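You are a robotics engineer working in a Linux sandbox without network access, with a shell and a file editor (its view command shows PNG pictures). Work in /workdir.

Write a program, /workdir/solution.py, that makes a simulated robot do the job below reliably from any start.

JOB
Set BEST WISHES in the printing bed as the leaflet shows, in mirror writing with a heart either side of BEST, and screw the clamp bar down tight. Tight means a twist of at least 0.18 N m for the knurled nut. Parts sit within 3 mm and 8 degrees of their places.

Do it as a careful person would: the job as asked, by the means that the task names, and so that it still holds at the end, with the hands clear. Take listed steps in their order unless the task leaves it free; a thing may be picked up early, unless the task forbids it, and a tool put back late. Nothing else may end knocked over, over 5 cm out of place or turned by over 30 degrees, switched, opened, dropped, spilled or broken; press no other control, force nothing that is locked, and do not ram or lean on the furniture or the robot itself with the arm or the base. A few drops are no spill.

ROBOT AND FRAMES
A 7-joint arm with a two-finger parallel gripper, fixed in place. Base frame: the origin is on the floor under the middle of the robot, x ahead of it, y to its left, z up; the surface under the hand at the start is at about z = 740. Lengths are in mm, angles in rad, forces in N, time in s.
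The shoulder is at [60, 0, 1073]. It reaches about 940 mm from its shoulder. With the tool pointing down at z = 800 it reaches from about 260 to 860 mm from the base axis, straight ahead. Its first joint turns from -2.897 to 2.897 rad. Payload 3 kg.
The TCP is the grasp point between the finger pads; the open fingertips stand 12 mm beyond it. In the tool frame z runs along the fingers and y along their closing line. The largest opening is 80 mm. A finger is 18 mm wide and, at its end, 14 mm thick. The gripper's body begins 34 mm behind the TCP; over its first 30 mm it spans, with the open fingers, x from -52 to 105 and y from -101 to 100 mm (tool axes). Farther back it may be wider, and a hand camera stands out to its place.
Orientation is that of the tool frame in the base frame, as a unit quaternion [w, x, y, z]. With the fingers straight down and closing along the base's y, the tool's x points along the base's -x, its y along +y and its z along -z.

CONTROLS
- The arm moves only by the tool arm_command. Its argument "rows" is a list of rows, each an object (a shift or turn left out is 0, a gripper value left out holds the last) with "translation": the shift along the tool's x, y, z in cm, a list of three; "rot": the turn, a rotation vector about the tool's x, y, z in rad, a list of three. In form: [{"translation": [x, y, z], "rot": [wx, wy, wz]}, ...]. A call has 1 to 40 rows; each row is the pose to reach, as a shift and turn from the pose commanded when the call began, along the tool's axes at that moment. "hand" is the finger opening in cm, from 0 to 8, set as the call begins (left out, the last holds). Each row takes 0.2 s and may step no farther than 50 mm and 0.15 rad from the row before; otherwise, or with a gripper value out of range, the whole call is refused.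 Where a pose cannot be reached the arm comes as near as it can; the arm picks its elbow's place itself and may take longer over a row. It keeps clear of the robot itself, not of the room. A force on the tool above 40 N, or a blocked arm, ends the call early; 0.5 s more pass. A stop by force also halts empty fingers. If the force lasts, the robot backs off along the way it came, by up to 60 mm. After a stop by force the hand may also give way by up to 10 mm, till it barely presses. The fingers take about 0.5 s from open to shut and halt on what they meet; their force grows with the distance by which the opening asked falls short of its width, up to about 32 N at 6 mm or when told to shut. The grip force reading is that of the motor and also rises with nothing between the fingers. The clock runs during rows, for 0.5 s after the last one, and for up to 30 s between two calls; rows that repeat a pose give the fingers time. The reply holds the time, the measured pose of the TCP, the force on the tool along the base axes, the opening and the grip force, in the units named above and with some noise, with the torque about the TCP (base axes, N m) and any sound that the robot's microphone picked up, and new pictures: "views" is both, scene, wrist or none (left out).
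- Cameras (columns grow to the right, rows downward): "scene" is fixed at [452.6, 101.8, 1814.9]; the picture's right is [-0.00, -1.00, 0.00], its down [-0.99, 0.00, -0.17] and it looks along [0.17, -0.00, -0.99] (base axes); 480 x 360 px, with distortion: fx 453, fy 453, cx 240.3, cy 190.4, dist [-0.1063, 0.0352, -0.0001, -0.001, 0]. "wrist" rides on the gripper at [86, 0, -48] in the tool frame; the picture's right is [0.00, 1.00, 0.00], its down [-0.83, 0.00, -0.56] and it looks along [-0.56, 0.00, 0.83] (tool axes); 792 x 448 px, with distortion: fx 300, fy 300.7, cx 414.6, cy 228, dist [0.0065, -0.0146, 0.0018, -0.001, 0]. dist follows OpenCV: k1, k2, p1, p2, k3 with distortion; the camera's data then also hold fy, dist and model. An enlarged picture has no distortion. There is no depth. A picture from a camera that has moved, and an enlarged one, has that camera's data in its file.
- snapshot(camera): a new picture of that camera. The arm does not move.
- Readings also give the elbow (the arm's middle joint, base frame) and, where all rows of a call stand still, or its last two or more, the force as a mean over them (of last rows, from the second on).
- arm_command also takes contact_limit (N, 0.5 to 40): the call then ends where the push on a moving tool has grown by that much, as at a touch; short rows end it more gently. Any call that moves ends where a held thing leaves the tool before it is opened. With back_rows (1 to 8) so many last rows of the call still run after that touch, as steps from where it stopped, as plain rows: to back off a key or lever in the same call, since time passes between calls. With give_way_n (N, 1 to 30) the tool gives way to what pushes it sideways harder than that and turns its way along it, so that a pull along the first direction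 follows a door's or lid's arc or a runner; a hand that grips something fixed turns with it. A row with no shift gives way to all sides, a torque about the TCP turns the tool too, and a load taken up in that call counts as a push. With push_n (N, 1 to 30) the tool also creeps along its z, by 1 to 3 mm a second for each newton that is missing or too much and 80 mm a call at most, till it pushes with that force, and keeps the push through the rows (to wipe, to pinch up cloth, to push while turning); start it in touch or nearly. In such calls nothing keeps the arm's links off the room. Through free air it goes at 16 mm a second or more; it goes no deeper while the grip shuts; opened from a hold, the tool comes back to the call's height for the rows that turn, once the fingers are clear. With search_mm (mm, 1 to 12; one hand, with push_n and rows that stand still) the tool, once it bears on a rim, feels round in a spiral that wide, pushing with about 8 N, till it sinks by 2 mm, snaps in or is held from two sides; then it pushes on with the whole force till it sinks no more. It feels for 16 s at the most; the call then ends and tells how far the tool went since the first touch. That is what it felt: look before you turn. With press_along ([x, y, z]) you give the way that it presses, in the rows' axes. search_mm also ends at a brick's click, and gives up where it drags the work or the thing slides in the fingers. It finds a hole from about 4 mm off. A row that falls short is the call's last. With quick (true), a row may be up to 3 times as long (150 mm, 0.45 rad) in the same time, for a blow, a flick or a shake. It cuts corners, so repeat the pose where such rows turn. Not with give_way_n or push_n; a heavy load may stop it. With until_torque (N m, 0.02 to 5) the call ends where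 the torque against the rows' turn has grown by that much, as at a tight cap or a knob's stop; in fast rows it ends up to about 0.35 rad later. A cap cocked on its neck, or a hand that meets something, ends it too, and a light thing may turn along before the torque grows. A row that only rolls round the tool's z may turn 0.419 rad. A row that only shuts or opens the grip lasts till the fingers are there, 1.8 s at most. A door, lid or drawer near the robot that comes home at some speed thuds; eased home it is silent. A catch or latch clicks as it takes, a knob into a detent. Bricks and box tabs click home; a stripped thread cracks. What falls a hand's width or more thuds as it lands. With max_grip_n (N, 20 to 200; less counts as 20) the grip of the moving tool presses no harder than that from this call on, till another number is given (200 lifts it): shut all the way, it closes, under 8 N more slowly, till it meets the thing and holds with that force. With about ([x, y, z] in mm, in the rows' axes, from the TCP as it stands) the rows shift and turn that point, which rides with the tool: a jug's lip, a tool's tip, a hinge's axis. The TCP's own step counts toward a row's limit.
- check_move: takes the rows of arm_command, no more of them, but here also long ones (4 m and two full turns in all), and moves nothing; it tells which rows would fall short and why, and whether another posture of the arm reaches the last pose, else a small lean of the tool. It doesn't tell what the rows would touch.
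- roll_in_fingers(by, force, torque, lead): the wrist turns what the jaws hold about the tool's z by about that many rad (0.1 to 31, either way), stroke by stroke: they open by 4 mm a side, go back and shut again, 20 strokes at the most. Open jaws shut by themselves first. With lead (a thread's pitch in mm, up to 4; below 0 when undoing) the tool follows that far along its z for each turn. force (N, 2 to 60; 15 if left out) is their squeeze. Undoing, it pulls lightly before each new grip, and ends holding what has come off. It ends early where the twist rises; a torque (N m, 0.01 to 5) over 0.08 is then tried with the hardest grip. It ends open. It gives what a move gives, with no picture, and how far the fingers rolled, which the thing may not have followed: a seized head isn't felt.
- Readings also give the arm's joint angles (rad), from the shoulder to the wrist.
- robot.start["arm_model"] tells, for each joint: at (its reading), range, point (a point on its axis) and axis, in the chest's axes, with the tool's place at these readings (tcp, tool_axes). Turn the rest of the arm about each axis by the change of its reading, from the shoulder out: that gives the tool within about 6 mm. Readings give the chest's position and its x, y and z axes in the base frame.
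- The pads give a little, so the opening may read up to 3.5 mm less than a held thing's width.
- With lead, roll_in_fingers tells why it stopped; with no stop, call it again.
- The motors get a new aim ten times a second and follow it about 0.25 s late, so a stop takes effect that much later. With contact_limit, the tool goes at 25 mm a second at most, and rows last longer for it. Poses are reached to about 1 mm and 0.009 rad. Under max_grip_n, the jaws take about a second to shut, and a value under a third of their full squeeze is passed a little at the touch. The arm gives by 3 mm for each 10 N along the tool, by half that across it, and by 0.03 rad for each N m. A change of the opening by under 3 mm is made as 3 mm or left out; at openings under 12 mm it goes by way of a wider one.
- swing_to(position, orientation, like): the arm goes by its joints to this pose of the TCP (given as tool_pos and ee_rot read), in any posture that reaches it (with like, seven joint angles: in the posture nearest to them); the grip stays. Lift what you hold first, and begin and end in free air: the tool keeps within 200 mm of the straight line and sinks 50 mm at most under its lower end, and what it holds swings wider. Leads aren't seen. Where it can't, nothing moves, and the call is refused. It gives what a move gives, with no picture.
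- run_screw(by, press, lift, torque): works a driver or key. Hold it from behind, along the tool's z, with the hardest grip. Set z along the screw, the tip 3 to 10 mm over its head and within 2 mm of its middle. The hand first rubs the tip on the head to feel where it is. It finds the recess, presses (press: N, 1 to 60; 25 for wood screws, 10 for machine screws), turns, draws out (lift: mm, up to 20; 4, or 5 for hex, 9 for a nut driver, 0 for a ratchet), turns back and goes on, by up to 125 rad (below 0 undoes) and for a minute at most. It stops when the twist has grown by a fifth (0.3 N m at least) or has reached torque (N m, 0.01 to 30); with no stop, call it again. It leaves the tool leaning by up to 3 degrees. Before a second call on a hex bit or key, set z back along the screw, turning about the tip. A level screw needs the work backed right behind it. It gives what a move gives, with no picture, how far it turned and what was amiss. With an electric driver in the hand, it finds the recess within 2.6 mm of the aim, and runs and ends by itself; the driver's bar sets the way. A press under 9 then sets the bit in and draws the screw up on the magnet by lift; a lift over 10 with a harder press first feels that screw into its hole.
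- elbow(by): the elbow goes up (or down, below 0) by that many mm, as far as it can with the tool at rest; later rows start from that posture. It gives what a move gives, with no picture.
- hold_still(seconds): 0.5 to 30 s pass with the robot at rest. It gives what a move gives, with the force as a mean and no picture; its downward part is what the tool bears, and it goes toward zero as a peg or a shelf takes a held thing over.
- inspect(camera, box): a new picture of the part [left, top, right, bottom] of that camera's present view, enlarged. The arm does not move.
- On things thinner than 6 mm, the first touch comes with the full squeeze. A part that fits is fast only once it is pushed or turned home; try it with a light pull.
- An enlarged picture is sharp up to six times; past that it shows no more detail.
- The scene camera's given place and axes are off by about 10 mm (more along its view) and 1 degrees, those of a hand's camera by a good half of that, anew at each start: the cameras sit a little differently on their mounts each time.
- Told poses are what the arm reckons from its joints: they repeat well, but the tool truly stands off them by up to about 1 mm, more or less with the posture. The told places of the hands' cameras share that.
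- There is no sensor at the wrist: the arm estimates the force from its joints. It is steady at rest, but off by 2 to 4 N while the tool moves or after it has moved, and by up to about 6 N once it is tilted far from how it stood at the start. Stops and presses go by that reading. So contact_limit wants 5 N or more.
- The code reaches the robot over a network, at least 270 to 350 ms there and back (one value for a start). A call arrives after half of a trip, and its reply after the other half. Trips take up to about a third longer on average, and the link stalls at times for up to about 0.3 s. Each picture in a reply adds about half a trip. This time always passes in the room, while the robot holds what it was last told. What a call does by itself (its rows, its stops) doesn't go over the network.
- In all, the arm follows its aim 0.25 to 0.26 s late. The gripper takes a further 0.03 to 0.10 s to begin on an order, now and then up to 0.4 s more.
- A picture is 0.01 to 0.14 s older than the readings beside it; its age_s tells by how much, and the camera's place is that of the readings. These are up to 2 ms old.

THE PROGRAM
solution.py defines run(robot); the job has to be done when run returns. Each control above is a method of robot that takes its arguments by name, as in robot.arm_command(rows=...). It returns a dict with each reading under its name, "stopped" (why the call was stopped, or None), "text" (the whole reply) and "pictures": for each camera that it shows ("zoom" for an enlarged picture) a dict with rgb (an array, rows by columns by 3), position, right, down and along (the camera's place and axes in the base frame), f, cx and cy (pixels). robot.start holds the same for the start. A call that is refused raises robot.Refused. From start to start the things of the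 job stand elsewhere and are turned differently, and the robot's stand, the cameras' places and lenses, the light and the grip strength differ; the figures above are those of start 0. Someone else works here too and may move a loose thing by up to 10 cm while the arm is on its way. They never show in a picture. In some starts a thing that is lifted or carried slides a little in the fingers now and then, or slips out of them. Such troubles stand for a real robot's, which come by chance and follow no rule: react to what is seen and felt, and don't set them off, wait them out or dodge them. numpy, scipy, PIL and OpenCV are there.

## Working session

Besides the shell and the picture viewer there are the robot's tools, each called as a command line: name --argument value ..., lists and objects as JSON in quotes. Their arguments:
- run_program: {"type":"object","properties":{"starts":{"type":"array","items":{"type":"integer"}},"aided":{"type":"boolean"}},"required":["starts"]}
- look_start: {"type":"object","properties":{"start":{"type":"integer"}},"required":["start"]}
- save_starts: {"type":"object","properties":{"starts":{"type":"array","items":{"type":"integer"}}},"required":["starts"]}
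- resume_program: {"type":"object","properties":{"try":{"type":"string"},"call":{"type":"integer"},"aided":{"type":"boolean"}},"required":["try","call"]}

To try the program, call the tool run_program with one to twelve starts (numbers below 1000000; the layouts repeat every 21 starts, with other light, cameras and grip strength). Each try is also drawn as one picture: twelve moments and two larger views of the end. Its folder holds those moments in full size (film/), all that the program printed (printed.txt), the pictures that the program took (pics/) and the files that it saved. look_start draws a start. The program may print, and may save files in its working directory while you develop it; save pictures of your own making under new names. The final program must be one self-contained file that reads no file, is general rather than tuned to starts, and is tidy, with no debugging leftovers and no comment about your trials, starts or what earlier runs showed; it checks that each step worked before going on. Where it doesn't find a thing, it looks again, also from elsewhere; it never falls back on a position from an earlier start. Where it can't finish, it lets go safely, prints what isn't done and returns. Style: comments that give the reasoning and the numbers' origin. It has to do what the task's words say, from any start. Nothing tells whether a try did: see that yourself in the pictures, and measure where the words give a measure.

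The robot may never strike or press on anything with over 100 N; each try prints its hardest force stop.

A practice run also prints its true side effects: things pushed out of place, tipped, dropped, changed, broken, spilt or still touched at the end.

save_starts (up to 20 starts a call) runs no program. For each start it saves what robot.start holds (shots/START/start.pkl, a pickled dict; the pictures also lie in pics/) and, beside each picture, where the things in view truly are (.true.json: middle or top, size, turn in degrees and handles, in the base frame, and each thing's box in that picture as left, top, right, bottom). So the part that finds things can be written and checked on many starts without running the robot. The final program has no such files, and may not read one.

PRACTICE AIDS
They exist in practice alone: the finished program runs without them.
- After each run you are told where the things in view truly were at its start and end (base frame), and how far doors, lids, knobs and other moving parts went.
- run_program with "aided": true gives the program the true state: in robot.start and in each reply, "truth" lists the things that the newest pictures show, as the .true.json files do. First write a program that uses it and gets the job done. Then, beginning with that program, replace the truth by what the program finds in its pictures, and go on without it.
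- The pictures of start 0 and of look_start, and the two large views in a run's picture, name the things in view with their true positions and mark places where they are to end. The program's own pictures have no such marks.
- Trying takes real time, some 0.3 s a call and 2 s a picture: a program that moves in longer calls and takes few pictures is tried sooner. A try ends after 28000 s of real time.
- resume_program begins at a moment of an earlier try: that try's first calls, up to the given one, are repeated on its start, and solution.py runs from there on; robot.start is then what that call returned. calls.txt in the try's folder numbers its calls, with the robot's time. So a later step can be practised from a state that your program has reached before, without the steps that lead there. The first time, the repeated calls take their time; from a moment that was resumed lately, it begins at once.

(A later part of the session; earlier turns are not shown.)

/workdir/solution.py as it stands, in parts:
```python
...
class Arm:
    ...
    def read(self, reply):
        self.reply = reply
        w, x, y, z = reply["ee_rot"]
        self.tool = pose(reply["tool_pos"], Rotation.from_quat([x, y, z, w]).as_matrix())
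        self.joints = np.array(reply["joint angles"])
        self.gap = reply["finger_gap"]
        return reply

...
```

run_program --starts '[2745,2746,2749,2748,2744,2739,2735,2736]'

```text
start 2745: the program ran to its end; ended at 1250 s after 564 calls; force stops 0; side effects: none; picture: runs/045_start2745/film.png
truly, at the start (base frame, mm): printing bed middle [768.0, 101.0, 763.0], turned -88.0 degrees; heart block middle [679.0, -43.0, 764.0], turned -75.0 degrees; letter b block middle [673.0, 379.0, 764.0], turned -165.0 degrees; letter e block middle [729.0, 331.0, 764.0], turned 123.0 degrees; letter s block middle [534.0, -143.0, 759.0], turned -63.0 degrees; letter t block middle [862.0, -199.0, 764.0], turned -83.0 degrees; heart block middle [657.0, 272.0, 764.0], turned -39.0 degrees; letter w block middle [610.0, -231.0, 764.0], turned 11.0 degrees; letter i block middle [736.0, 379.0, 764.0], turned 34.0 degrees; letter s block middle [858.0, -81.0, 764.0], turned 172.0 degrees; letter h block middle [789.0, -260.0, 764.0], turned 180.0 degrees; letter e block middle [848.0, 143.0, 764.0], turned 15.0 degrees; letter s block middle [655.0, 99.0, 764.0], turned -167.0 degrees; clamp bar middle [532.0, 71.0, 754.0], turned 84.0 degrees; knurled nut middle [741.0, 488.0, 755.0], turned -20.0 degrees; knurled nut middle [710.0, -254.0, 755.0], turned -13.0 degrees
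truly, at the end (base frame, mm): printing bed middle [762.0, 100.0, 763.0], turned -87.0 degrees; heart block middle [797.0, 54.0, 772.0], turned -87.0 degrees; letter b block middle [796.0, 73.0, 772.0], turned -87.0 degrees; letter e block middle [795.0, 92.0, 772.0], turned -87.0 degrees; letter s block middle [727.0, 147.0, 772.0], turned -87.0 degrees; letter t block middle [792.0, 131.0, 772.0], turned -87.0 degrees; heart block middle [791.0, 150.0, 772.0], turned -87.0 degrees; letter w block middle [732.0, 50.0, 772.0], turned -87.0 degrees; letter i block middle [731.0, 69.0, 772.0], turned 93.0 degrees; letter s block middle [730.0, 88.0, 772.0], turned -87.0 degrees; letter h block middle [729.0, 108.0, 772.0], turned 93.0 degrees; letter e block middle [727.0, 127.0, 772.0], turned -87.0 degrees; letter s block middle [794.0, 111.0, 772.0], turned -87.0 degrees; clamp bar middle [762.0, 101.0, 774.0], turned 93.0 degrees; knurled nut middle [757.0, 189.0, 778.0], turned 35.0 degrees; knurled nut middle [767.0, 11.0, 777.0], turned 146.0 degrees
Setback: the I isn't where it was
The type is set and the clamp bar is screwed down.
cpu 79 calls 564

start 2746: the program ran to its end; ended at 1117 s after 527 calls; force stops 0; side effects: none; picture: runs/045_start2746/film.png
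truly, at the start (base frame, mm): printing bed middle [712.0, 51.0, 763.0], turned -89.0 degrees; heart block middle [612.0, -107.0, 764.0], turned 81.0 degrees; letter b block middle [694.0, 441.0, 764.0], turned 157.0 degrees; letter e block middle [792.0, 201.0, 764.0], turned -98.0 degrees; letter s block middle [556.0, -285.0, 764.0], turned 175.0 degrees; letter t block middle [695.0, -241.0, 764.0], turned -159.0 degrees; heart block middle [638.0, 15.0, 764.0], turned 2.0 degrees; letter w block middle [472.0, 158.0, 759.0], turned 102.0 degrees; letter i block middle [651.0, 404.0, 764.0], turned 99.0 degrees; letter s block middle [730.0, -123.0, 764.0], turned 160.0 degrees; letter h block middle [803.0, -296.0, 764.0], turned -20.0 degrees; letter e block middle [629.0, 200.0, 764.0], turned 126.0 degrees; letter s block middle [498.0, 274.0, 764.0], turned -63.0 degrees; clamp bar middle [477.0, 22.0, 756.0], turned -15.0 degrees; knurled nut middle [786.0, 344.0, 755.0], turned 74.0 degrees; knurled nut middle [742.0, -257.0, 755.0], turned -57.0 degrees
truly, at the end (base frame, mm): printing bed middle [709.0, 50.0, 763.0], turned -88.0 degrees; heart block middle [742.0, 3.0, 772.0], turned -89.0 degrees; letter b block middle [742.0, 22.0, 772.0], turned -88.0 degrees; letter e block middle [676.0, 78.0, 772.0], turned -88.0 degrees; letter s block middle [741.0, 61.0, 772.0], turned -89.0 degrees; letter t block middle [741.0, 80.0, 772.0], turned -89.0 degrees; heart block middle [740.0, 100.0, 772.0], turned -89.0 degrees; letter w block middle [678.0, 1.0, 772.0], turned -88.0 degrees; letter i block middle [678.0, 20.0, 772.0], turned 92.0 degrees; letter s block middle [675.0, 98.0, 772.0], turned -88.0 degrees; letter h block middle [676.0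, 59.0, 772.0], turned -89.0 degrees; letter e block middle [742.0, 41.0, 772.0], turned -89.0 degrees; letter s block middle [676.0, 40.0, 772.0], turned -88.0 degrees; clamp bar middle [710.0, 50.0, 774.0], turned -88.0 degrees; knurled nut middle [706.0, 139.0, 778.0], turned 139.0 degrees; knurled nut middle [711.0, -39.0, 777.0], turned 134.0 degrees
Setback: the I has left the fingers
The type is set and the clamp bar is screwed down.
cpu 64 calls 527

start 2749: the program ran to its end; ended at 1036 s after 477 calls; force stops 0; side effects: none; picture: runs/045_start2749/film.png
truly, at the start (base frame, mm): printing bed middle [743.0, -6.0, 763.0], turned -83.0 degrees; heart block middle [830.0, 85.0, 764.0], turned -172.0 degrees; letter b block middle [714.0, 429.0, 764.0], turned 33.0 degrees; letter e block middle [843.0, 144.0, 764.0], turned 0.0 degrees; letter s block middle [546.0, -41.0, 764.0], turned -80.0 degrees; letter t block middle [709.0, -361.0, 764.0], turned -20.0 degrees; heart block middle [725.0, 205.0, 764.0], turned 84.0 degrees; letter w block middle [556.0, -257.0, 764.0], turned -90.0 degrees; letter i block middle [702.0, 336.0, 764.0], turned -102.0 degrees; letter s block middle [817.0, -144.0, 764.0], turned -91.0 degrees; letter h block middle [708.0, -205.0, 764.0], turned 171.0 degrees; letter e block middle [827.0, 244.0, 764.0], turned -22.0 degrees; letter s block middle [617.0, 27.0, 764.0], turned 96.0 degrees; clamp bar middle [502.0, 232.0, 753.0], turned -96.0 degrees; knurled nut middle [760.0, 341.0, 755.0], turned 140.0 degrees; knurled nut middle [794.0, -197.0, 755.0], turned -53.0 degrees
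truly, at the end (base frame, mm): printing bed middle [742.0, 0.0, 763.0], turned -83.0 degrees; heart block middle [769.0, 52.0, 772.0], turned -82.0 degrees; letter b block middle [778.0, -25.0, 772.0], turned -83.0 degrees; letter e block middle [707.0, 25.0, 772.0], turned -82.0 degrees; letter s block middle [774.0, 14.0, 772.0], turned -83.0 degrees; letter t block middle [771.0, 33.0, 772.0], turned -82.0 degrees; heart block middle [780.0, -44.0, 772.0], turned -83.0 degrees; letter w block middle [717.0, -52.0, 772.0], turned -83.0 degrees; letter i block middle [714.0, -33.0, 772.0], turned -83.0 degrees; letter s block middle [704.0, 44.0, 772.0], turned -82.0 degrees; letter h block middle [709.0, 6.0, 772.0], turned 96.0 degrees; letter e block middle [776.0, -5.0, 772.0], turned -83.0 degrees; letter s block middle [711.0, -14.0, 772.0], turned -83.0 degrees; clamp bar middle [742.0, 1.0, 774.0], turned -82.0 degrees; knurled nut middle [753.0, -88.0, 777.0], turned -21.0 degrees; knurled nut middle [731.0, 88.0, 778.0], turned 24.0 degrees
The type is set and the clamp bar is screwed down.
cpu 48 calls 477

start 2748: the program ran to its end; ended at 1041 s after 474 calls; force stops 0; side effects: none; picture: runs/045_start2748/film.png
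truly, at the start (base frame, mm): printing bed middle [760.0, 104.0, 763.0], turned -90.0 degrees; heart block middle [772.0, -30.0, 764.0], turned 91.0 degrees; letter b block middle [729.0, 436.0, 764.0], turned -112.0 degrees; letter e block middle [765.0, 278.0, 764.0], turned -46.0 degrees; letter s block middle [567.0, 70.0, 764.0], turned -7.0 degrees; letter t block middle [722.0, -216.0, 764.0], turned 71.0 degrees; heart block middle [717.0, 249.0, 764.0], turned 127.0 degrees; letter w block middle [631.0, -36.0, 764.0], turned 173.0 degrees; letter i block middle [698.0, 392.0, 764.0], turned -130.0 degrees; letter s block middle [684.0, -46.0, 764.0], turned 154.0 degrees; letter h block middle [665.0, -180.0, 764.0], turned 102.0 degrees; letter e block middle [841.0, 173.0, 764.0], turned -76.0 degrees; letter s block middle [592.0, 462.0, 764.0], turned -104.0 degrees; clamp bar middle [533.0, 259.0, 756.0], turned -156.0 degrees; knurled nut middle [669.0, 467.0, 755.0], turned 60.0 degrees; knurled nut middle [684.0, -291.0, 755.0], turned -117.0 degrees
truly, at the end (base frame, mm): printing bed middle [760.0, 103.0, 763.0], turned -89.0 degrees; heart block middle [791.0, 151.0, 772.0], turned -89.0 degrees; letter b block middle [792.0, 74.0, 772.0], turned -89.0 degrees; letter e block middle [727.0, 131.0, 772.0], turned -89.0 degrees; letter s block middle [727.0, 93.0, 772.0], turned -89.0 degrees; letter t block middle [792.0, 132.0, 772.0], turned -89.0 degrees; heart block middle [792.0, 55.0, 772.0], turned -90.0 degrees; letter w block middle [728.0, 54.0, 772.0], turned -89.0 degrees; letter i block middle [728.0, 73.0, 772.0], turned -89.0 degrees; letter s block middle [792.0, 113.0, 772.0], turned -90.0 degrees; letter h block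 middle [727.0, 113.0, 772.0], turned 91.0 degrees; letter e block middle [792.0, 93.0, 772.0], turned -90.0 degrees; letter s block middle [727.0, 151.0, 772.0], turned -89.0 degrees; clamp bar middle [760.0, 103.0, 774.0], turned -89.0 degrees; knurled nut middle [759.0, 192.0, 778.0], turned 131.0 degrees; knurled nut middle [760.0, 14.0, 777.0], turned 74.0 degrees
The type is set and the clamp bar is screwed down.
cpu 48 calls 474

start 2744: the program ran to its end; ended at 1338 s after 623 calls; force stops 0; side effects: none; picture: runs/045_start2744/film.png
truly, at the start (base frame, mm): printing bed middle [715.0, 50.0, 763.0], turned -90.0 degrees; heart block middle [803.0, 81.0, 764.0], turned -177.0 degrees; letter b block middle [716.0, 390.0, 764.0], turned -76.0 degrees; letter e block middle [700.0, 254.0, 764.0], turned 84.0 degrees; letter s block middle [497.0, -185.0, 764.0], turned -108.0 degrees; letter t block middle [652.0, -360.0, 764.0], turned 74.0 degrees; heart block middle [799.0, 172.0, 764.0], turned 22.0 degrees; letter w block middle [502.0, -258.0, 764.0], turned 114.0 degrees; letter i block middle [760.0, 382.0, 764.0], turned -111.0 degrees; letter s block middle [611.0, -63.0, 764.0], turned -166.0 degrees; letter h block middle [807.0, -277.0, 764.0], turned 147.0 degrees; letter e block middle [641.0, 204.0, 764.0], turned 73.0 degrees; letter s block middle [561.0, 402.0, 764.0], turned -65.0 degrees; clamp bar middle [483.0, 109.0, 755.0], turned -89.0 degrees; knurled nut middle [690.0, 463.0, 755.0], turned -96.0 degrees; knurled nut middle [708.0, -253.0, 755.0], turned -36.0 degrees
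truly, at the end (base frame, mm): printing bed middle [715.0, 51.0, 763.0], turned -90.0 degrees; heart block middle [747.0, 100.0, 772.0], turned -90.0 degrees; letter b block middle [747.0, 22.0, 772.0], turned -90.0 degrees; letter e block middle [682.0, 80.0, 772.0], turned -90.0 degrees; letter s block middle [748.0, 61.0, 772.0], turned -90.0 degrees; letter t block middle [747.0, 80.0, 772.0], turned -90.0 degrees; heart block middle [747.0, 3.0, 772.0], turned -90.0 degrees; letter w block middle [683.0, 3.0, 772.0], turned -90.0 degrees; letter i block middle [683.0, 22.0, 772.0], turned -90.0 degrees; letter s block middle [682.0, 42.0, 772.0], turned -90.0 degrees; letter h block middle [682.0, 61.0, 772.0], turned 90.0 degrees; letter e block middle [748.0, 41.0, 772.0], turned -90.0 degrees; letter s block middle [683.0, 100.0, 772.0], turned -90.0 degrees; clamp bar middle [715.0, 51.0, 774.0], turned -90.0 degrees; knurled nut middle [715.0, 140.0, 778.0], turned -20.0 degrees; knurled nut middle [715.0, -38.0, 777.0], turned 166.0 degrees
Setback: the heart has left the fingers
Setback: the E isn't where it was
The type is set and the clamp bar is screwed down.
cpu 81 calls 623

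start 2739: the program ran to its end; ended at 1138 s after 503 calls; force stops 0; side effects: none; picture: runs/045_start2739/film.png
truly, at the start (base frame, mm): printing bed middle [704.0, 198.0, 763.0], turned -89.0 degrees; heart block middle [707.0, 47.0, 764.0], turned -159.0 degrees; letter b block middle [670.0, 462.0, 764.0], turned 131.0 degrees; letter e block middle [746.0, 354.0, 764.0], turned 39.0 degrees; letter s block middle [598.0, -117.0, 764.0], turned 40.0 degrees; letter t block middle [800.0, -154.0, 764.0], turned 14.0 degrees; heart block middle [786.0, 164.0, 764.0], turned 22.0 degrees; letter w block middle [504.0, 304.0, 764.0], turned 167.0 degrees; letter i block middle [614.0, 595.0, 764.0], turned -39.0 degrees; letter s block middle [793.0, 73.0, 764.0], turned -154.0 degrees; letter h block middle [692.0, -216.0, 764.0], turned 21.0 degrees; letter e block middle [624.0, 407.0, 764.0], turned -1.0 degrees; letter s block middle [521.0, 401.0, 764.0], turned -28.0 degrees; clamp bar middle [528.0, 199.0, 756.0], turned -15.0 degrees; knurled nut middle [779.0, 491.0, 755.0], turned -20.0 degrees; knurled nut middle [683.0, -172.0, 755.0], turned 73.0 degrees
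truly, at the end (base frame, mm): printing bed middle [704.0, 197.0, 763.0], turned -89.0 degrees; heart block middle [736.0, 246.0, 772.0], turned -89.0 degrees; letter b block middle [737.0, 169.0, 772.0], turned -89.0 degrees; letter e block middle [671.0, 226.0, 772.0], turned -89.0 degrees; letter s block middle [737.0, 208.0, 772.0], turned -89.0 degrees; letter t block middle [736.0, 227.0, 772.0], turned -89.0 degrees; heart block middle [737.0, 150.0, 772.0], turned -89.0 degrees; letter w block middle [673.0, 148.0, 772.0], turned -89.0 degrees; letter i block middle [673.0, 167.0, 772.0], turned -89.0 degrees; letter s block middle [671.0, 245.0, 772.0], turned -89.0 degrees; letter h block middle [671.0, 206.0, 772.0], turned 91.0 degrees; letter e block middle [737.0, 188.0, 772.0], turned -89.0 degrees; letter s block middle [672.0, 187.0, 772.0], turned -89.0 degrees; clamp bar middle [705.0, 197.0, 774.0], turned -89.0 degrees; knurled nut middle [706.0, 108.0, 777.0], turned -135.0 degrees; knurled nut middle [703.0, 286.0, 778.0], turned -61.0 degrees
The type is set and the clamp bar is screwed down.
cpu 48 calls 503

start 2735: the program ran to its end; ended at 1222 s after 548 calls; force stops 0; side effects: none; picture: runs/045_start2735/film.png
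truly, at the start (base frame, mm): printing bed middle [612.0, 541.0, 763.0], turned -45.0 degrees; heart block middle [750.0, 459.0, 764.0], turned -53.0 degrees; letter b block middle [346.0, 689.0, 764.0], turned 19.0 degrees; letter e block middle [476.0, 684.0, 764.0], turned 76.0 degrees; letter s block middle [587.0, 280.0, 764.0], turned -132.0 degrees; letter t block middle [832.0, 235.0, 764.0], turned -72.0 degrees; heart block middle [375.0, 626.0, 764.0], turned -62.0 degrees; letter w block middle [433.0, 427.0, 764.0], turned 172.0 degrees; letter i block middle [450.0, 785.0, 764.0], turned 130.0 degrees; letter s block middle [653.0, 362.0, 764.0], turned -44.0 degrees; letter h block middle [824.0, 298.0, 764.0], turned -126.0 degrees; letter e block middle [460.0, 616.0, 764.0], turned 58.0 degrees; letter s block middle [289.0, 684.0, 764.0], turned -56.0 degrees; clamp bar middle [520.0, 449.0, 756.0], turned -45.0 degrees; knurled nut middle [299.0, 757.0, 755.0], turned -69.0 degrees; knurled nut middle [754.0, 248.0, 755.0], turned 163.0 degrees
truly, at the end (base frame, mm): printing bed middle [592.0, 521.0, 763.0], turned -46.0 degrees; heart block middle [582.0, 579.0, 772.0], turned -46.0 degrees; letter b block middle [636.0, 522.0, 772.0], turned -46.0 degrees; letter e block middle [549.0, 519.0, 772.0], turned -46.0 degrees; letter s block middle [576.0, 491.0, 772.0], turned -45.0 degrees; letter t block middle [596.0, 565.0, 772.0], turned -46.0 degrees; heart block middle [649.0, 509.0, 772.0], turned -46.0 degrees; letter w block middle [603.0, 464.0, 772.0], turned -46.0 degrees; letter i block middle [590.0, 478.0, 772.0], turned 135.0 degrees; letter s block middle [609.0, 551.0, 772.0], turned -46.0 degrees; letter h block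 middle [562.0, 505.0, 772.0], turned -44.0 degrees; letter e block middle [623.0, 537.0, 772.0], turned -46.0 degrees; letter s block middle [536.0, 533.0, 772.0], turned -46.0 degrees; clamp bar middle [593.0, 521.0, 774.0], turned -45.0 degrees; knurled nut middle [530.0, 585.0, 778.0], turned 88.0 degrees; knurled nut middle [655.0, 457.0, 777.0], turned -6.0 degrees
Setback: the nut isn't where it was
The type is set and the clamp bar is screwed down.
cpu 67 calls 548

start 2736: the program ran to its end; ended at 1181 s after 503 calls; force stops 0; side effects: none; picture: runs/045_start2736/film.png
truly, at the start (base frame, mm): printing bed middle [715.0, 150.0, 763.0], turned -90.0 degrees; heart block middle [692.0, -66.0, 764.0], turned 93.0 degrees; letter b block middle [630.0, 475.0, 764.0], turned -110.0 degrees; letter e block middle [632.0, 199.0, 764.0], turned -39.0 degrees; letter s block middle [578.0, 192.0, 764.0], turned -114.0 degrees; letter t block middle [840.0, -87.0, 756.0], turned -179.0 degrees; heart block middle [741.0, 309.0, 764.0], turned -8.0 degrees; letter w block middle [432.0, 178.0, 756.0], turned -49.0 degrees; letter i block middle [798.0, 452.0, 764.0], turned -113.0 degrees; letter s block middle [763.0, -56.0, 764.0], turned -165.0 degrees; letter h block middle [754.0, -166.0, 764.0], turned -50.0 degrees; letter e block middle [797.0, 194.0, 764.0], turned 137.0 degrees; letter s block middle [541.0, 293.0, 764.0], turned -16.0 degrees; clamp bar middle [515.0, 79.0, 756.0], turned 27.0 degrees; knurled nut middle [625.0, 533.0, 755.0], turned 0.0 degrees; knurled nut middle [711.0, -182.0, 755.0], turned -177.0 degrees
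truly, at the end (base frame, mm): printing bed middle [713.0, 149.0, 763.0], turned -91.0 degrees; heart block middle [747.0, 197.0, 772.0], turned -91.0 degrees; letter b block middle [745.0, 119.0, 772.0], turned -91.0 degrees; letter e block middle [746.0, 139.0, 772.0], turned -91.0 degrees; letter s block middle [747.0, 158.0, 772.0], turned -91.0 degrees; letter t block middle [746.0, 177.0, 772.0], turned -91.0 degrees; heart block middle [745.0, 100.0, 772.0], turned -91.0 degrees; letter w block middle [681.0, 101.0, 772.0], turned -91.0 degrees; letter i block middle [681.0, 121.0, 772.0], turned -91.0 degrees; letter s block middle [682.0, 198.0, 772.0], turned -91.0 degrees; letter h block middle [681.0, 160.0, 772.0], turned -91.0 degrees; letter e block middle [682.0, 179.0, 772.0], turned -91.0 degrees; letter s block middle [681.0, 140.0, 772.0], turned -91.0 degrees; clamp bar middle [714.0, 149.0, 774.0], turned 89.0 degrees; knurled nut middle [712.0, 60.0, 777.0], turned 173.0 degrees; knurled nut middle [715.0, 238.0, 778.0], turned 12.0 degrees
The type is set and the clamp bar is screwed down.
cpu 52 calls 503
```

```bash
cd /workdir && cat build.sh && ./build.sh && wc -l solution.py && awk 'length>100' solution.py | wc -l; grep -n -E "note\(|#DEV|dbg|truth|open\(|pickle" solution.py | head; diff -r src tmp/src_ctx10 && echo same
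```

```text
#!/bin/bash
# ./build.sh      -> final solution.py (no #DEV lines);  ./build.sh dev -> with notes + recorder
cd /workdir
python - "$1" <<'PY'
import glob,sys
parts=[open(f).read().strip('\n') for f in sorted(glob.glob('src/*.py'))]
s='\n\n\n'.join(parts)+'\n'
if sys.argv[1]=='dev': s+=open('tmp/rec.py').read()
else: s=''.join(l for l in s.splitlines(True) if '#DEV' not in l)
open('solution.py','w').write(s); compile(s,'solution.py','exec')
PY
2366 solution.py
0
same
```

```bash
cd /workdir && sed -n 1,520p solution.py
```

```text
"""Sets BEST WISHES in the printing bed and screws the clamp bar down.

The hand's camera is calibrated on the bed, and every part is found by fitting its shape to the
edges in the pictures. Each part is looked at again before it is taken, while it is held and once
it is seated. A step that doesn't work is a setback: the table is surveyed anew and the job goes
on from what shows. A part that can't go straight to its seat is set down and gripped anew.
"""

import collections
import contextlib
import copy
import functools
import heapq
import itertools
import math

import cv2
import numpy as np
from numpy.lib.stride_tricks import sliding_window_view
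from scipy.optimize import least_squares
from scipy.spatial.transform import Rotation

# ---------------------------------------------------------------------------
# Poses: 4 x 4 matrices, mm and rad, in the base frame unless named otherwise.
# ---------------------------------------------------------------------------

X, Y, Z = np.eye(3)


def turn(vector):
    """Rotation matrix of a rotation vector."""
    return cv2.Rodrigues(np.asarray(vector, float))[0]


def turn_vector(matrix):
    return Rotation.from_matrix(matrix[:3, :3]).as_rotvec()


def pose(place=(0, 0, 0), axes=None):
    out = np.eye(4)
    out[:3, 3] = place
    if axes is not None:
        out[:3, :3] = axes
    return out


def inverse(frame):
    return pose(-frame[:3, :3].T @ frame[:3, 3], frame[:3, :3].T)


def carry(frame, points):
    """Points given in a frame, as seen from outside it."""
    return np.asarray(points, float) @ frame[:3, :3].T + frame[:3, 3]


def shifted(frame, by):
    return pose(frame[:3, 3] + by, frame[:3, :3])


def nudged(frame, step):
    """The frame shifted by step[:3] and turned about its own origin by step[3:]."""
    return pose(frame[:3, 3] + step[:3], turn(step[3:]) @ frame[:3, :3])


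def difference(a, b):
    """The step by which b has to be nudged to become a."""
    return np.r_[(a - b)[:3, 3], turn_vector(a[:3, :3] @ b[:3, :3].T)]


def apart(a, b):
    """Distance and angle between two poses."""
    cosine = (np.trace(a[:3, :3].T @ b[:3, :3]) - 1) / 2
    return np.linalg.norm(a[:3, 3] - b[:3, 3]), math.acos(np.clip(cosine, -1, 1))


def unit(vectors):
    vectors = np.asarray(vectors, float)
    return vectors / np.maximum(np.linalg.norm(vectors, axis=-1, keepdims=True), 1e-12)


def heading(vector):
    return math.atan2(vector[1], vector[0])


def level(angle):
    return np.array([math.cos(angle), math.sin(angle), 0.0])


def wrap(angle):
    return (angle + math.pi) % (2 * math.pi) - math.pi


def grid(*axes):
    """All combinations of the values, a row each."""
    return np.stack(np.meshgrid(*axes, indexing="ij"), axis=-1).reshape(-1, len(axes)).astype(float)


def squared(matrix):
    """The rotation nearest to a matrix of rounded axes."""
    u, _, vt = np.linalg.svd(matrix)
    return u @ vt


def upright(place, angle):
    return pose(place, turn(Z * angle))


def span(low, high, step):
    """Evenly spread values from low to high, both included, at most step apart."""
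    return np.linspace(low, high, max(2, math.ceil((high - low) / step) + 1))


# ---------------------------------------------------------------------------
# Shapes: unions of convex prisms.
# ---------------------------------------------------------------------------

PLAIN, LIGHT, DARK = 0, 1, -1       # a prism's shade, where it is known beside its neighbours


def box(xs, ys, zs, shade=PLAIN):
    return [(xs[0], ys[0]), (xs[1], ys[0]), (xs[1], ys[1]), (xs[0], ys[1])], *zs, 2, shade


def disc(x, radius, zs, shade=PLAIN, sides=24):
    angles = np.arange(sides) * 2 * math.pi / sides
    return np.c_[x + radius * np.cos(angles), radius * np.sin(angles)], *zs, 2, shade


def ridge(middle, width, zs, chamfer, ends, axis, shade):
    """A bar along x (axis 0) or y (axis 1) with both upper edges chamfered."""
    w, (low, top) = width / 2, zs
    section = np.array([(-w, low), (w, low), (w, top - chamfer), (w - chamfer, top),
                        (chamfer - w, top), (-w, top - chamfer)]) + (middle, 0)
    return (section if axis == 0 else section[:, ::-1]), *ends, axis, shade


class Shape:
    """A rigid thing, for drawing its edges, casting rays at it and keeping clear of it.
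    A prism is (corners of its section, low end, high end, axis, shade); the section's two
    coordinates are those that follow the axis in the round x, y, z."""

    def __init__(self, prisms):
        sides = max(len(outline) for outline, *_ in prisms) + 2
        self.planes = np.zeros((len(prisms), sides, 4), np.float32)
        self.planes[:, :, 3] = -1e6          # padding: a plane that holds everything
        self.shades = np.array([prism[4] for prism in prisms])
        edges = []
        for index, (outline, low, high, axis, _) in enumerate(prisms):
            count, spokes = len(outline), outline - np.mean(outline, axis=0)
            outline = np.asarray(outline)[np.argsort(np.arctan2(spokes[:, 1], spokes[:, 0]))]
            ends = [np.roll(np.c_[np.full(count, h), outline], axis, axis=1) for h in (low, high)]
            along = np.eye(3)[axis]
            normals = unit(np.cross(np.roll(ends[0], -1, axis=0) - ends[0], along))
            self.planes[index, :count] = np.c_[normals, -np.sum(normals * ends[0], axis=1)]
            self.planes[index, count:count + 2] = [[*-along, low], [*along, -high]]
            for i in range(count):
                j = (i + 1) % count
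                edges += [(ends[0][i], ends[0][j], normals[i], -along),
                          (ends[1][i], ends[1][j], normals[i], along),
                          (ends[0][i], ends[1][i], normals[i - 1], normals[i])]
        self.edges = np.array(edges, float)
        self.corners = np.unique(self.edges[:, 0], axis=0)
        self.middle = (self.corners.min(axis=0) + self.corners.max(axis=0)) / 2
        self.radius = np.linalg.norm(self.corners - self.middle, axis=1).max()

    def along_edges(self, chosen, spacing):
        a, b = self.edges[chosen, 0], self.edges[chosen, 1]
        counts = np.maximum(np.linalg.norm(b - a, axis=1) // spacing, 1).astype(int)
        edge = np.repeat(np.arange(len(a)), counts)
        share = (np.arange(len(edge)) - (np.cumsum(counts) - counts)[edge] + 0.5) / counts[edge]
        return a[edge] + share[:, None] * (b - a)[edge], unit(b - a)[edge]

    def wire(self):
        """Points on all edges, closer together than a finger is thick, at most one in 3 mm."""
        points = np.vstack([self.corners, self.along_edges(slice(None), 5)[0]])
        return points[np.unique(np.round(points / 3), axis=0, return_index=True)[1]]

    def cast(self, eye, targets):
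        """Along rays from eye (0) through targets (1): where the first prism is met, and which."""
        normals = self.planes[..., :3].transpose(1, 0, 2)
        rate = normals @ (targets - eye).T.astype(np.float32)
        rate[np.abs(rate) < 1e-9] = 1e-9
        at = -(normals @ eye + self.planes[..., 3].T).astype(np.float32)[..., None] / rate
        enter = np.where(rate < 0, at, -np.inf).max(axis=0)
        leave = np.where(rate > 0, at, np.inf).min(axis=0)
        enter[(enter >= leave) | (leave < 0)] = np.inf
        first = enter.min(axis=0)
        return first, np.where(np.isfinite(first), enter.argmin(axis=0), -1)

    def distance(self, points):
        """Distance of points from the shape (a little short near corners), below 0 inside."""
        planes = self.planes.transpose(1, 0, 2)
        reach = planes[..., :3] @ points.T.astype(np.float32) + planes[..., 3:]
        return reach.max(axis=0).min(axis=0)

    def outline(self, eye, spacing):
        """Points and directions of the edges that show from eye, and how the shade steps across
        them. Creases within a dark prism don't show."""
        a, _, one, other = self.edges.transpose(1, 0, 2)
        faces = np.sum((eye - a) * one, axis=1) > 0, np.sum((eye - a) * other, axis=1) > 0
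        sharp = np.sum(one * other, axis=1) < 0.8
        points, along = self.along_edges((faces[0] != faces[1]) | (faces[0] & sharp), spacing)
        across = 0.2 * unit(np.cross(along, points - eye))
        depth, hit = self.cast(eye, np.vstack([points, points + across, points - across]))
        count = len(points)
        seen = depth[:count] > 1 - 0.3 / np.linalg.norm(points - eye, axis=1)
        left, right = np.where(hit < 0, PLAIN, self.shades[hit])[count:].reshape(2, count)
        keep = seen & ((left != DARK) | (right != DARK))
        step = (left - right) // 2 * (left * right < 0)
        return points[keep], along[keep], step[keep]


# ---------------------------------------------------------------------------
# The things of the job. Sizes come from fitting these shapes to enlarged pictures. Each frame
# has its origin in the middle of the underside, with z up.
# ---------------------------------------------------------------------------

# The bed: x runs along the rows, to the right as seen from the robot; y points away from it.
PLATE, PITCH, ROW, STUD, SPACER_TOP, STUD_TOP = 8.0, 19.62, 32.65, 89.45, 17.7, 31.0
BED = Shape(
    [box((-110, 110), (-54, 54), (1, PLATE - 0.1), LIGHT)]
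    + [ridge(side * y, 5.8, (PLATE - 0.1, 17.9), 1.9, (-62.2, 62.2), 0, DARK)
       for side in (-1, 1) for y in (16.1, 49.2)]
    + [ridge(k * PITCH, 2.3, (PLATE - 0.1, 16.8), 0.8, ends, 1, DARK)
       for ends in ((-49.2, -16.1), (16.1, 49.2)) for k in range(-3, 4)]
    + [disc(side * STUD, radius, zs, LIGHT, 12) for side in (-1, 1)
       for radius, zs in ((9.1, (PLATE - 0.1, SPACER_TOP)), (3, (SPACER_TOP, STUD_TOP)))])

# A block: a long foot and a body whose top bears the glyph, 2 mm proud and upright along y.
FOOT_TOP, BODY_TOP, GLYPH_TOP = 9.8, 30.0, 32.0
BLOCK = Shape([box((-8, 8), (-13, 13), (0, FOOT_TOP)), box((-8, 8), (-9, 9), (FOOT_TOP, BODY_TOP))])

# All that a block may fill: with its glyph, and 0.4 mm for the error of a fit.
WHOLE_BLOCK = Shape([box((-8.4, 8.4), (-13.4, 13.4), (0, FOOT_TOP + 0.4)),
                     box((-8.4, 8.4), (-9.4, 9.4), (0, GLYPH_TOP))])

# Outlines of the glyphs as one reads them, in 0.1 mm; "/" begins a hole. N, O and R are spares.
# Both broad sides of a letter's block bear it again in print, readable and smaller.
GLYPHS = {
    "heart": "0,-61 -9,-46 -50,-6 -63,12 -64,30 -58,46 -43,58 -28,60 -12,55 0,42 12,55 28,60 "
             "43,58 58,46 64,30 63,12 50,-6 9,-46",
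    "B": "-60,68 -60,-68 20,-68 42,-62 55,-48 60,-30 53,-7 33,3 47,14 53,32 47,54 33,65 12,68 / "
         "-31,47 10,47 23,40 23,22 10,13 -31,13 / -31,-9 14,-9 30,-19 30,-37 14,-47 -31,-47",
    "E": "-56,68 -56,-68 56,-68 56,-46 -26,-46 -26,-11 47,-11 47,12 -26,12 -26,46 52,46 52,68",
    "H": "-59,68 -59,-68 -29,-68 -29,-11 29,-11 29,-68 59,-68 59,68 29,68 29,13 -29,13 -29,68",
    "I": "-14,68 -14,-68 14,-68 14,68",
    "S": "-22,68 -38,61 -50,46 -52,30 -47,11 -38,1 -21,-7 19,-17 27,-24 26,-37 12,-46 -12,-46 "
         "-23,-40 -30,-27 -57,-30 -52,-46 -38,-61 -18,-69 15,-69 41,-60 52,-48 57,-34 56,-17 "
         "48,-1 30,10 -14,21 -23,29 -21,41 -5,47 16,44 26,31 52,35 48,51 34,64 17,69",
    "T": "-58,68 -58,46 -14,46 -14,-68 14,-68 14,46 58,46 58,68",
    "W": "-65,68 -41,-68 -14,-68 0,24 15,-68 42,-68 65,68 43,68 29,-28 12,68 -12,68 -29,-28 -43,68",
    "N": "-58,68 -58,-68 -32,-68 -32,33 25,-68 58,-68 58,68 32,68 32,-32 -26,68",
    "O": "-14,69 -36,61 -55,43 -66,12 -66,-12 -57,-41 -40,-59 -14,-69 14,-69 40,-59 57,-41 "
         "66,-12 66,12 55,43 36,61 14,69 / -7,46 7,46 25,38 37,14 37,-14 25,-37 7,-46 -7,-46 "
         "-25,-37 -37,-14 -37,14 -25,38",
    "R": "-63,68 -63,-68 -33,-68 -33,-16 -2,-16 30,-68 63,-68 26,-11 46,0 56,16 56,41 42,61 "
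         "18,68 / -33,46 10,46 26,34 26,18 12,5 -33,5",
}
PRINT_MIDDLE, PRINT_WIDE = 20.3, 0.72
PRINT_HIGH = np.array([0.52 if name == "W" else 0.72 for name in GLYPHS])

# A nut: its collar, its knurled head and its hole. The bar: its plate, its rib and its two holes.
NUT = Shape([disc(0, 8.2, (0, 4), LIGHT), disc(0, 13.1, (4, 14), LIGHT),
             disc(0, 3.3, (-0.02, 14.02), DARK, 12)])
NUT_MOUTHS = Shape([disc(0, 3.3, zs, DARK, 12) for zs in ((-0.1, 0), (14, 14.1))])
BAR = Shape([box((-106, 106), (-22, 22), (0, 5)), box((-49.5, 49.5), (-5.65, 5.65), (5, 17))]
            + [disc(side * STUD, 3.6, (4, 5.02), DARK, 12) for side in (-1, 1)])

# The cutting mat, with its origin on its top, and the leaflet that leans back from its far edge.
MAT_HALF, MAT_THICK = np.array([430.0, 170.0]), 8.0
MAT = Shape([box((-MAT_HALF[0], MAT_HALF[0]), (-MAT_HALF[1], MAT_HALF[1]), (-MAT_THICK, 0))])
LEAFLET_HALF, LEAFLET_DEEP, LEAFLET_HIGH = 210.5, 151.0, 262.0
LEAFLET = Shape([([(0, 0), (LEAFLET_DEEP, 0), (LEAFLET_DEEP, LEAFLET_HIGH)],
                  -LEAFLET_HALF, LEAFLET_HALF, 0, PLAIN)])
LEAFLET_ON_MAT = pose((0, 176.5, -MAT_THICK))
MAT_TOP = 740.0 + MAT_THICK         # the task gives the table's height

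# The hand camera's lens in the tool's frame, as the task gives it.
NOMINAL_CAMERA = pose((86, 0, -48),
                      squared(np.array([(0, 1, 0), (-0.83, 0, -0.56), (-0.56, 0, 0.83)]).T))

SHAPES = {"bed": BED, "bar": BAR, "nut": NUT}
HALF_TURN = pose(axes=turn(Z * math.pi))


class Part:
    """A loose thing. A block's name is its glyph, or None while that hasn't been read.
    Its seat is None until it is home in the bed."""

    def __init__(self, name, frame):
        self.name, self.frame, self.seat = name, frame, None
        self.shape, self.solid = SHAPES.get(name, BLOCK), SHAPES.get(name, WHOLE_BLOCK)

    @property
    def middle(self):
        return carry(self.frame, self.shape.middle)

    @property
    def corners(self):
        return carry(self.frame, self.solid.corners)


def hand_shape(gap, camera=None):
    """The gripper in the tool's frame, after the task's figures and side views of it. With the
    pose of the camera's lens in that frame, the camera (a 22 mm cube) and the wrist are added."""
    prisms = []
    for side in (-1, 1):
        inner = gap / 2
        prisms.append(box((-9, 9), (side * inner, side * (inner + 14)), (-8, 12)))
        root = np.array([(0, -8), (14, -8), (26, -24), (26, -36), (0, -36)]) + (inner, 0)
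        prisms.append((root * (side, 1), -10.5, 10.5, 0, PLAIN))
    prisms.append(([(-34, -19), (-34, 19), (-100, 33), (-100, -33)], -103, 103, 1, PLAIN))
    prisms.append(box((-53, -28), (-17, 17), (-100, -49)))
    if camera is not None:
        cube, y = carry(camera, [(0, 13, -1), (0, -13, -1), (0, -13, -25)]), camera[1, 3]
        prisms.append(([*cube[:, [2, 0]], (-120, 35), (-100, 25)], y - 14, y + 14, 1, PLAIN))
        prisms += [disc(0, 55, (-260, -100), sides=8), disc(0, 90, (-170, -115), sides=12)]
    return Shape(prisms)


# ---------------------------------------------------------------------------
# Pictures, and fitting shapes to the edges in them.
# ---------------------------------------------------------------------------

FAINT = 0.08    # a relative step of brightness that is as likely grain as an edge


class Mount:
    """How the hand's camera truly sits against its told place; shared by all its pictures."""

    def __init__(self):
        self.shift = np.eye(4)


class View:
    """An undistorted picture. Covers are the (shape, pose) pairs that may hide things in it."""

    def __init__(self, image, told, f, centre, mount, covers=()):
        self.image, self.told, self.f, self.centre = image, told, f, np.asarray(centre, float)
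        self.mount, self.covers = mount, list(covers)
        self.heeded = np.ones(image.shape[:2], np.float32)      # 0 where edges are accounted for
        self.blurred = functools.cache(
            lambda level: cv2.GaussianBlur(image, (0, 0), 0.7 * 2 ** level))

    @classmethod
    def of(cls, picture, mount, covers=()):
        rgb, f, centre = picture["rgb"], picture["f"], (picture["cx"], picture["cy"])
        if "dist" in picture:
            lens = np.array([[f, 0, centre[0]], [0, picture["fy"], centre[1]], [0, 0, 1]])
            plain = lens.copy()
            plain[1, 1] = f
            rgb = cv2.undistort(rgb, lens, np.array(picture["dist"]), None, plain)
        axes = squared(np.array([picture["right"], picture["down"], picture["along"]]).T)
        image = rgb.astype(np.float32) + 12     # contrasts are ratios; this tames grain in the dark
        return cls(image, pose(picture["position"], axes), f, centre, mount, covers)

    @property
    def camera(self):
        return self.told @ self.mount.shift

    @property
    def eye(self):
        return self.camera[:3, 3]

    def project(self, points):
        seen = carry(inverse(self.camera), points)
        return seen[..., :2] / np.maximum(seen[..., 2:], 1e-3) * self.f + self.centre

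    def scale(self, point):
        """Pixels for each mm at that point."""
        return self.f / max((point - self.eye) @ self.camera[:3, 2], 1.0)

    @property
    def mat_scale(self):
        """Pixels for each mm in the picture's middle, at half a block's height above the mat."""
        return self.scale(self.on_level(np.array(self.image.shape[1::-1]) / 2, MAT_TOP + 15))

    def on_level(self, pixels, height):
        """Where the pixels' rays meet a height."""
        flat = (np.asarray(pixels, float) - self.centre) / self.f
        rays = np.concatenate([flat, np.ones_like(flat[..., :1])], axis=-1) @ self.camera[:3, :3].T
        return self.eye + rays * (height - self.eye[2]) / np.minimum(rays[..., 2:], -1e-3)

    def pick(self, pixels, blur=1.0):
        """Colours at a two-way array of pixels, smoothed over about blur pixels."""
        pixels = pixels.astype(np.float32)
        image = self.blurred(max(0, round(math.log2(max(blur, 1)))))
        return cv2.remap(image, pixels[..., 0], pixels[..., 1], cv2.INTER_LINEAR,
                         borderMode=cv2.BORDER_REPLICATE)

    def shows(self, points, border=3):
        """Which points are in the picture and behind none of the covers."""
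        pixels, eye = self.project(points), self.eye
        size = np.array(self.image.shape[1::-1])
        shown = ((pixels > border) & (pixels < size - 1 - border)).all(axis=1)
        rays = unit(points - eye)
        for shape, frame in self.covers:
            middle = carry(frame, shape.middle) - eye
            near = shown & (middle @ middle - (rays @ middle) ** 2 < shape.radius ** 2)
            if near.any():
                back = inverse(frame)
                shown[near] = shape.cast(carry(back, eye), carry(back, points[near]))[0] > 0.995
        return shown

    def slopes(self):
        """Relative steps of each colour over two pixels, to the right and downward."""
        return [cv2.Sobel(np.log(self.image), -1, dx, 1 - dx, scale=0.25) * self.heeded[..., None]
                for dx in (1, 0)]

    def rays(self):
        """For each pixel, the point on its ray that lies 100 mm ahead."""
        pixels = np.indices(self.image.shape[:2])[::-1].transpose(1, 2, 0)
        flat = (pixels - self.centre) / self.f
        return carry(self.camera, 100 * np.dstack([flat, np.ones(flat.shape[:2])]))

    def but(self, covers):
        """The same picture with more covers."""
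        other = copy.copy(self)
        other.covers = self.covers + list(covers)
        return other

    def aimed(self, point, radius, step, along=None):
        """The picture as a camera at the same place would take it that looks along a direction
        (at the point, if none is given) and shows so much around the point, step mm a pixel."""
        along = unit(point - self.eye) if along is None else along
        right = unit(np.cross(self.camera[:3, 1], along))
        camera = pose(self.eye, np.c_[right, np.cross(along, right), along])
        seen, half = carry(inverse(camera), point), math.ceil(radius / step)
        image = np.zeros((2 * half + 1, 2 * half + 1, 3), np.float32)
        other = View(image, camera, seen[2] / step, half - seen[:2] / step, Mount(), self.covers)
        pixels = self.project(other.rays()).astype(np.float32)
        image[:] = self.pick(pixels, 0.7 * step * self.scale(point))
        other.heeded = cv2.remap(self.heeded, pixels[..., 0], pixels[..., 1], cv2.INTER_NEAREST)
        return other


def visible_edges(view, shape, frame, spacing):
    """The shape's edge points that the view shows: in space, in the picture, their normals there
    and the step of shade along these."""
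    points, along, step = shape.outline(carry(inverse(frame), view.eye), spacing)
    points, along = carry(frame, points), along @ frame[:3, :3].T
    keep = view.shows(points)
    points, pixels = points[keep], view.project(points[keep])
    tangents = unit(view.project(points + 0.1 * along[keep]) - pixels)
    return points, pixels, tangents[:, ::-1] * (1, -1), step[keep]


def find_edges(view, pixels, normals, steps, reach):
    """For each point: how far along its normal the picture's edge lies (within reach pixels), and
    how clear it is, from 0 to 1. Edges that run another way or step the wrong way don't count."""
    pace = max(1.0, reach / 5)
    count = math.ceil(reach / pace) + 2
    offsets = np.arange(-count, count + 1) * pace
    line = pixels[:, None] + offsets[:, None] * normals[:, None]
    aside = pace * (normals[:, ::-1] * (1, -1))[:, None]
    before, middle, after = (view.pick(line + k * aside, pace) for k in (-1, 0, 1))
    profile = (before + middle + after) / 3
    across, along = profile[:, 2:] - profile[:, :-2], (after - before)[:, 1:-1]
    strength = np.linalg.norm(across, axis=2)
    strength[across.sum(axis=2) * steps[:, None] < 0] = 0
    left, centre, right = strength[:, :-2], strength[:, 1:-1], strength[:, 2:]
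    across, along = (np.linalg.norm(slope / profile[:, 1:-1], axis=2) for slope in (across, along))
    clear = np.maximum(across - 1.5 * along, 0)[:, 1:-1]
    clear = (centre > left) * (centre >= right) * clear / (clear + FAINT)
    bend = np.minimum(2 * (left + right) - 4 * centre, -1e-6)    # a parabola through each peak
    offsets = offsets[2:-2] + pace * (left - right) / bend
    best = (clear * np.exp(-0.5 * (offsets / (reach + 0.5)).clip(-3, 3) ** 2)).argmax(axis=1)
    rows = np.arange(len(pixels))
    return offsets[rows, best].clip(-2 * reach, 2 * reach), clear[rows, best]


def spacing_of(shape):
    """Enough edge points for a steady fit, whatever the size."""
    return max(1.5, shape.radius / 30)


def support(views, shape, frame):
    """How well the pictures bear out the shape's edges at that pose, from 0 to 1."""
    total, count = 0.0, 0
    for view in views:
        points, pixels, normals, steps = visible_edges(view, shape, frame, spacing_of(shape))
        if len(points):
            slack = max(1.0, 0.5 * view.scale(points.mean(axis=0)))
            offsets, clear = find_edges(view, pixels, normals, steps, 1.5 * slack)
            total += np.sum(clear * np.exp(-0.5 * (offsets / slack) ** 2))
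            count += len(points)
    return total / max(count, 30)


def loose(shift, tilt, axes=np.eye(3)):
    """Weights for what is known of a pose: its spreads along and about some axes."""
    both = np.kron(np.eye(2), axes)
    spread = np.r_[np.broadcast_to(shift, 3), np.broadcast_to(tilt, 3)]
    return both @ np.diag(spread ** -2.0) @ both.T


def fit(views, shape, frame, reach, known, calibrate=False):
    """The pose near frame at which the shape's edges lie on those in the pictures: robust least
    squares, looking reach mm far at first and half as far each time. With calibrate, the camera's
    mount is fitted along with it."""
    first, mount = frame, views[0].mount
    # The task gives the mount as off by some 6 mm and 0.6 degrees; without calibrate it is fixed.
    weights = np.zeros((12, 12))
    weights[:6, :6], weights[6:, 6:] = known, loose(8, 0.015) * (1 if calibrate else 1e12)
    was = np.eye(4) if calibrate else mount.shift
    reaches = [reach / 1.6 ** k for k in range(12) if reach / 1.6 ** k > 0.7]
    for reach in reaches + [0.7, 0.6]:
        rates, misses, clears, slacks = [], [], [], []
        for view in views:
            points, pixels, normals, steps = visible_edges(view, shape, frame, spacing_of(shape))
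            if len(points) < 8:
                continue
            camera, scale = view.camera, view.scale(points.mean(axis=0))
            offsets, clear = find_edges(view, pixels, normals, steps, max(reach * scale, 1.5))
            seen = carry(inverse(camera), points)
            side = np.c_[normals, -np.sum(normals * (pixels - view.centre), axis=1) / view.f]
            way = side @ camera[:3, :3].T
            levers = np.cross(points - frame[:3, 3], way), np.cross(seen, side)
            rates.append(np.c_[way, levers[0], -side, -levers[1]])
```

```bash
cd /workdir && python - <<'E'
import ast,re,collections
s=open('solution.py').read(); t=ast.parse(s)
loads=collections.Counter(); defs=set()
for n in ast.walk(t):
    if isinstance(n,ast.Name):
        if isinstance(n.ctx,ast.Load): loads[n.id]+=1
        else: defs.add(n.id)
    elif isinstance(n,ast.Attribute):
        if isinstance(n.ctx,ast.Load): loads[n.attr]+=1
        else: defs.add(n.attr)
    elif isinstance(n,(ast.FunctionDef,ast.ClassDef)): defs.add(n.name)
    elif isinstance(n,(ast.Import,ast.ImportFrom)):
        for a in n.names: defs.add((a.asname or a.name).split('.')[0])
    elif isinstance(n,ast.arg): defs.add(n.arg)
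print(sorted(d for d in defs if not loads[d]))
E
grep -n -i -E "#.*(trial|start [0-9]|earlier run|run [0-9]|layout|tried)" solution.py; md5sum solution.py; cp solution.py tmp/final_candidate1.py
```

```text
['_']
fd759965901e55cb86a8f5c8a95d8caf  solution.py
```

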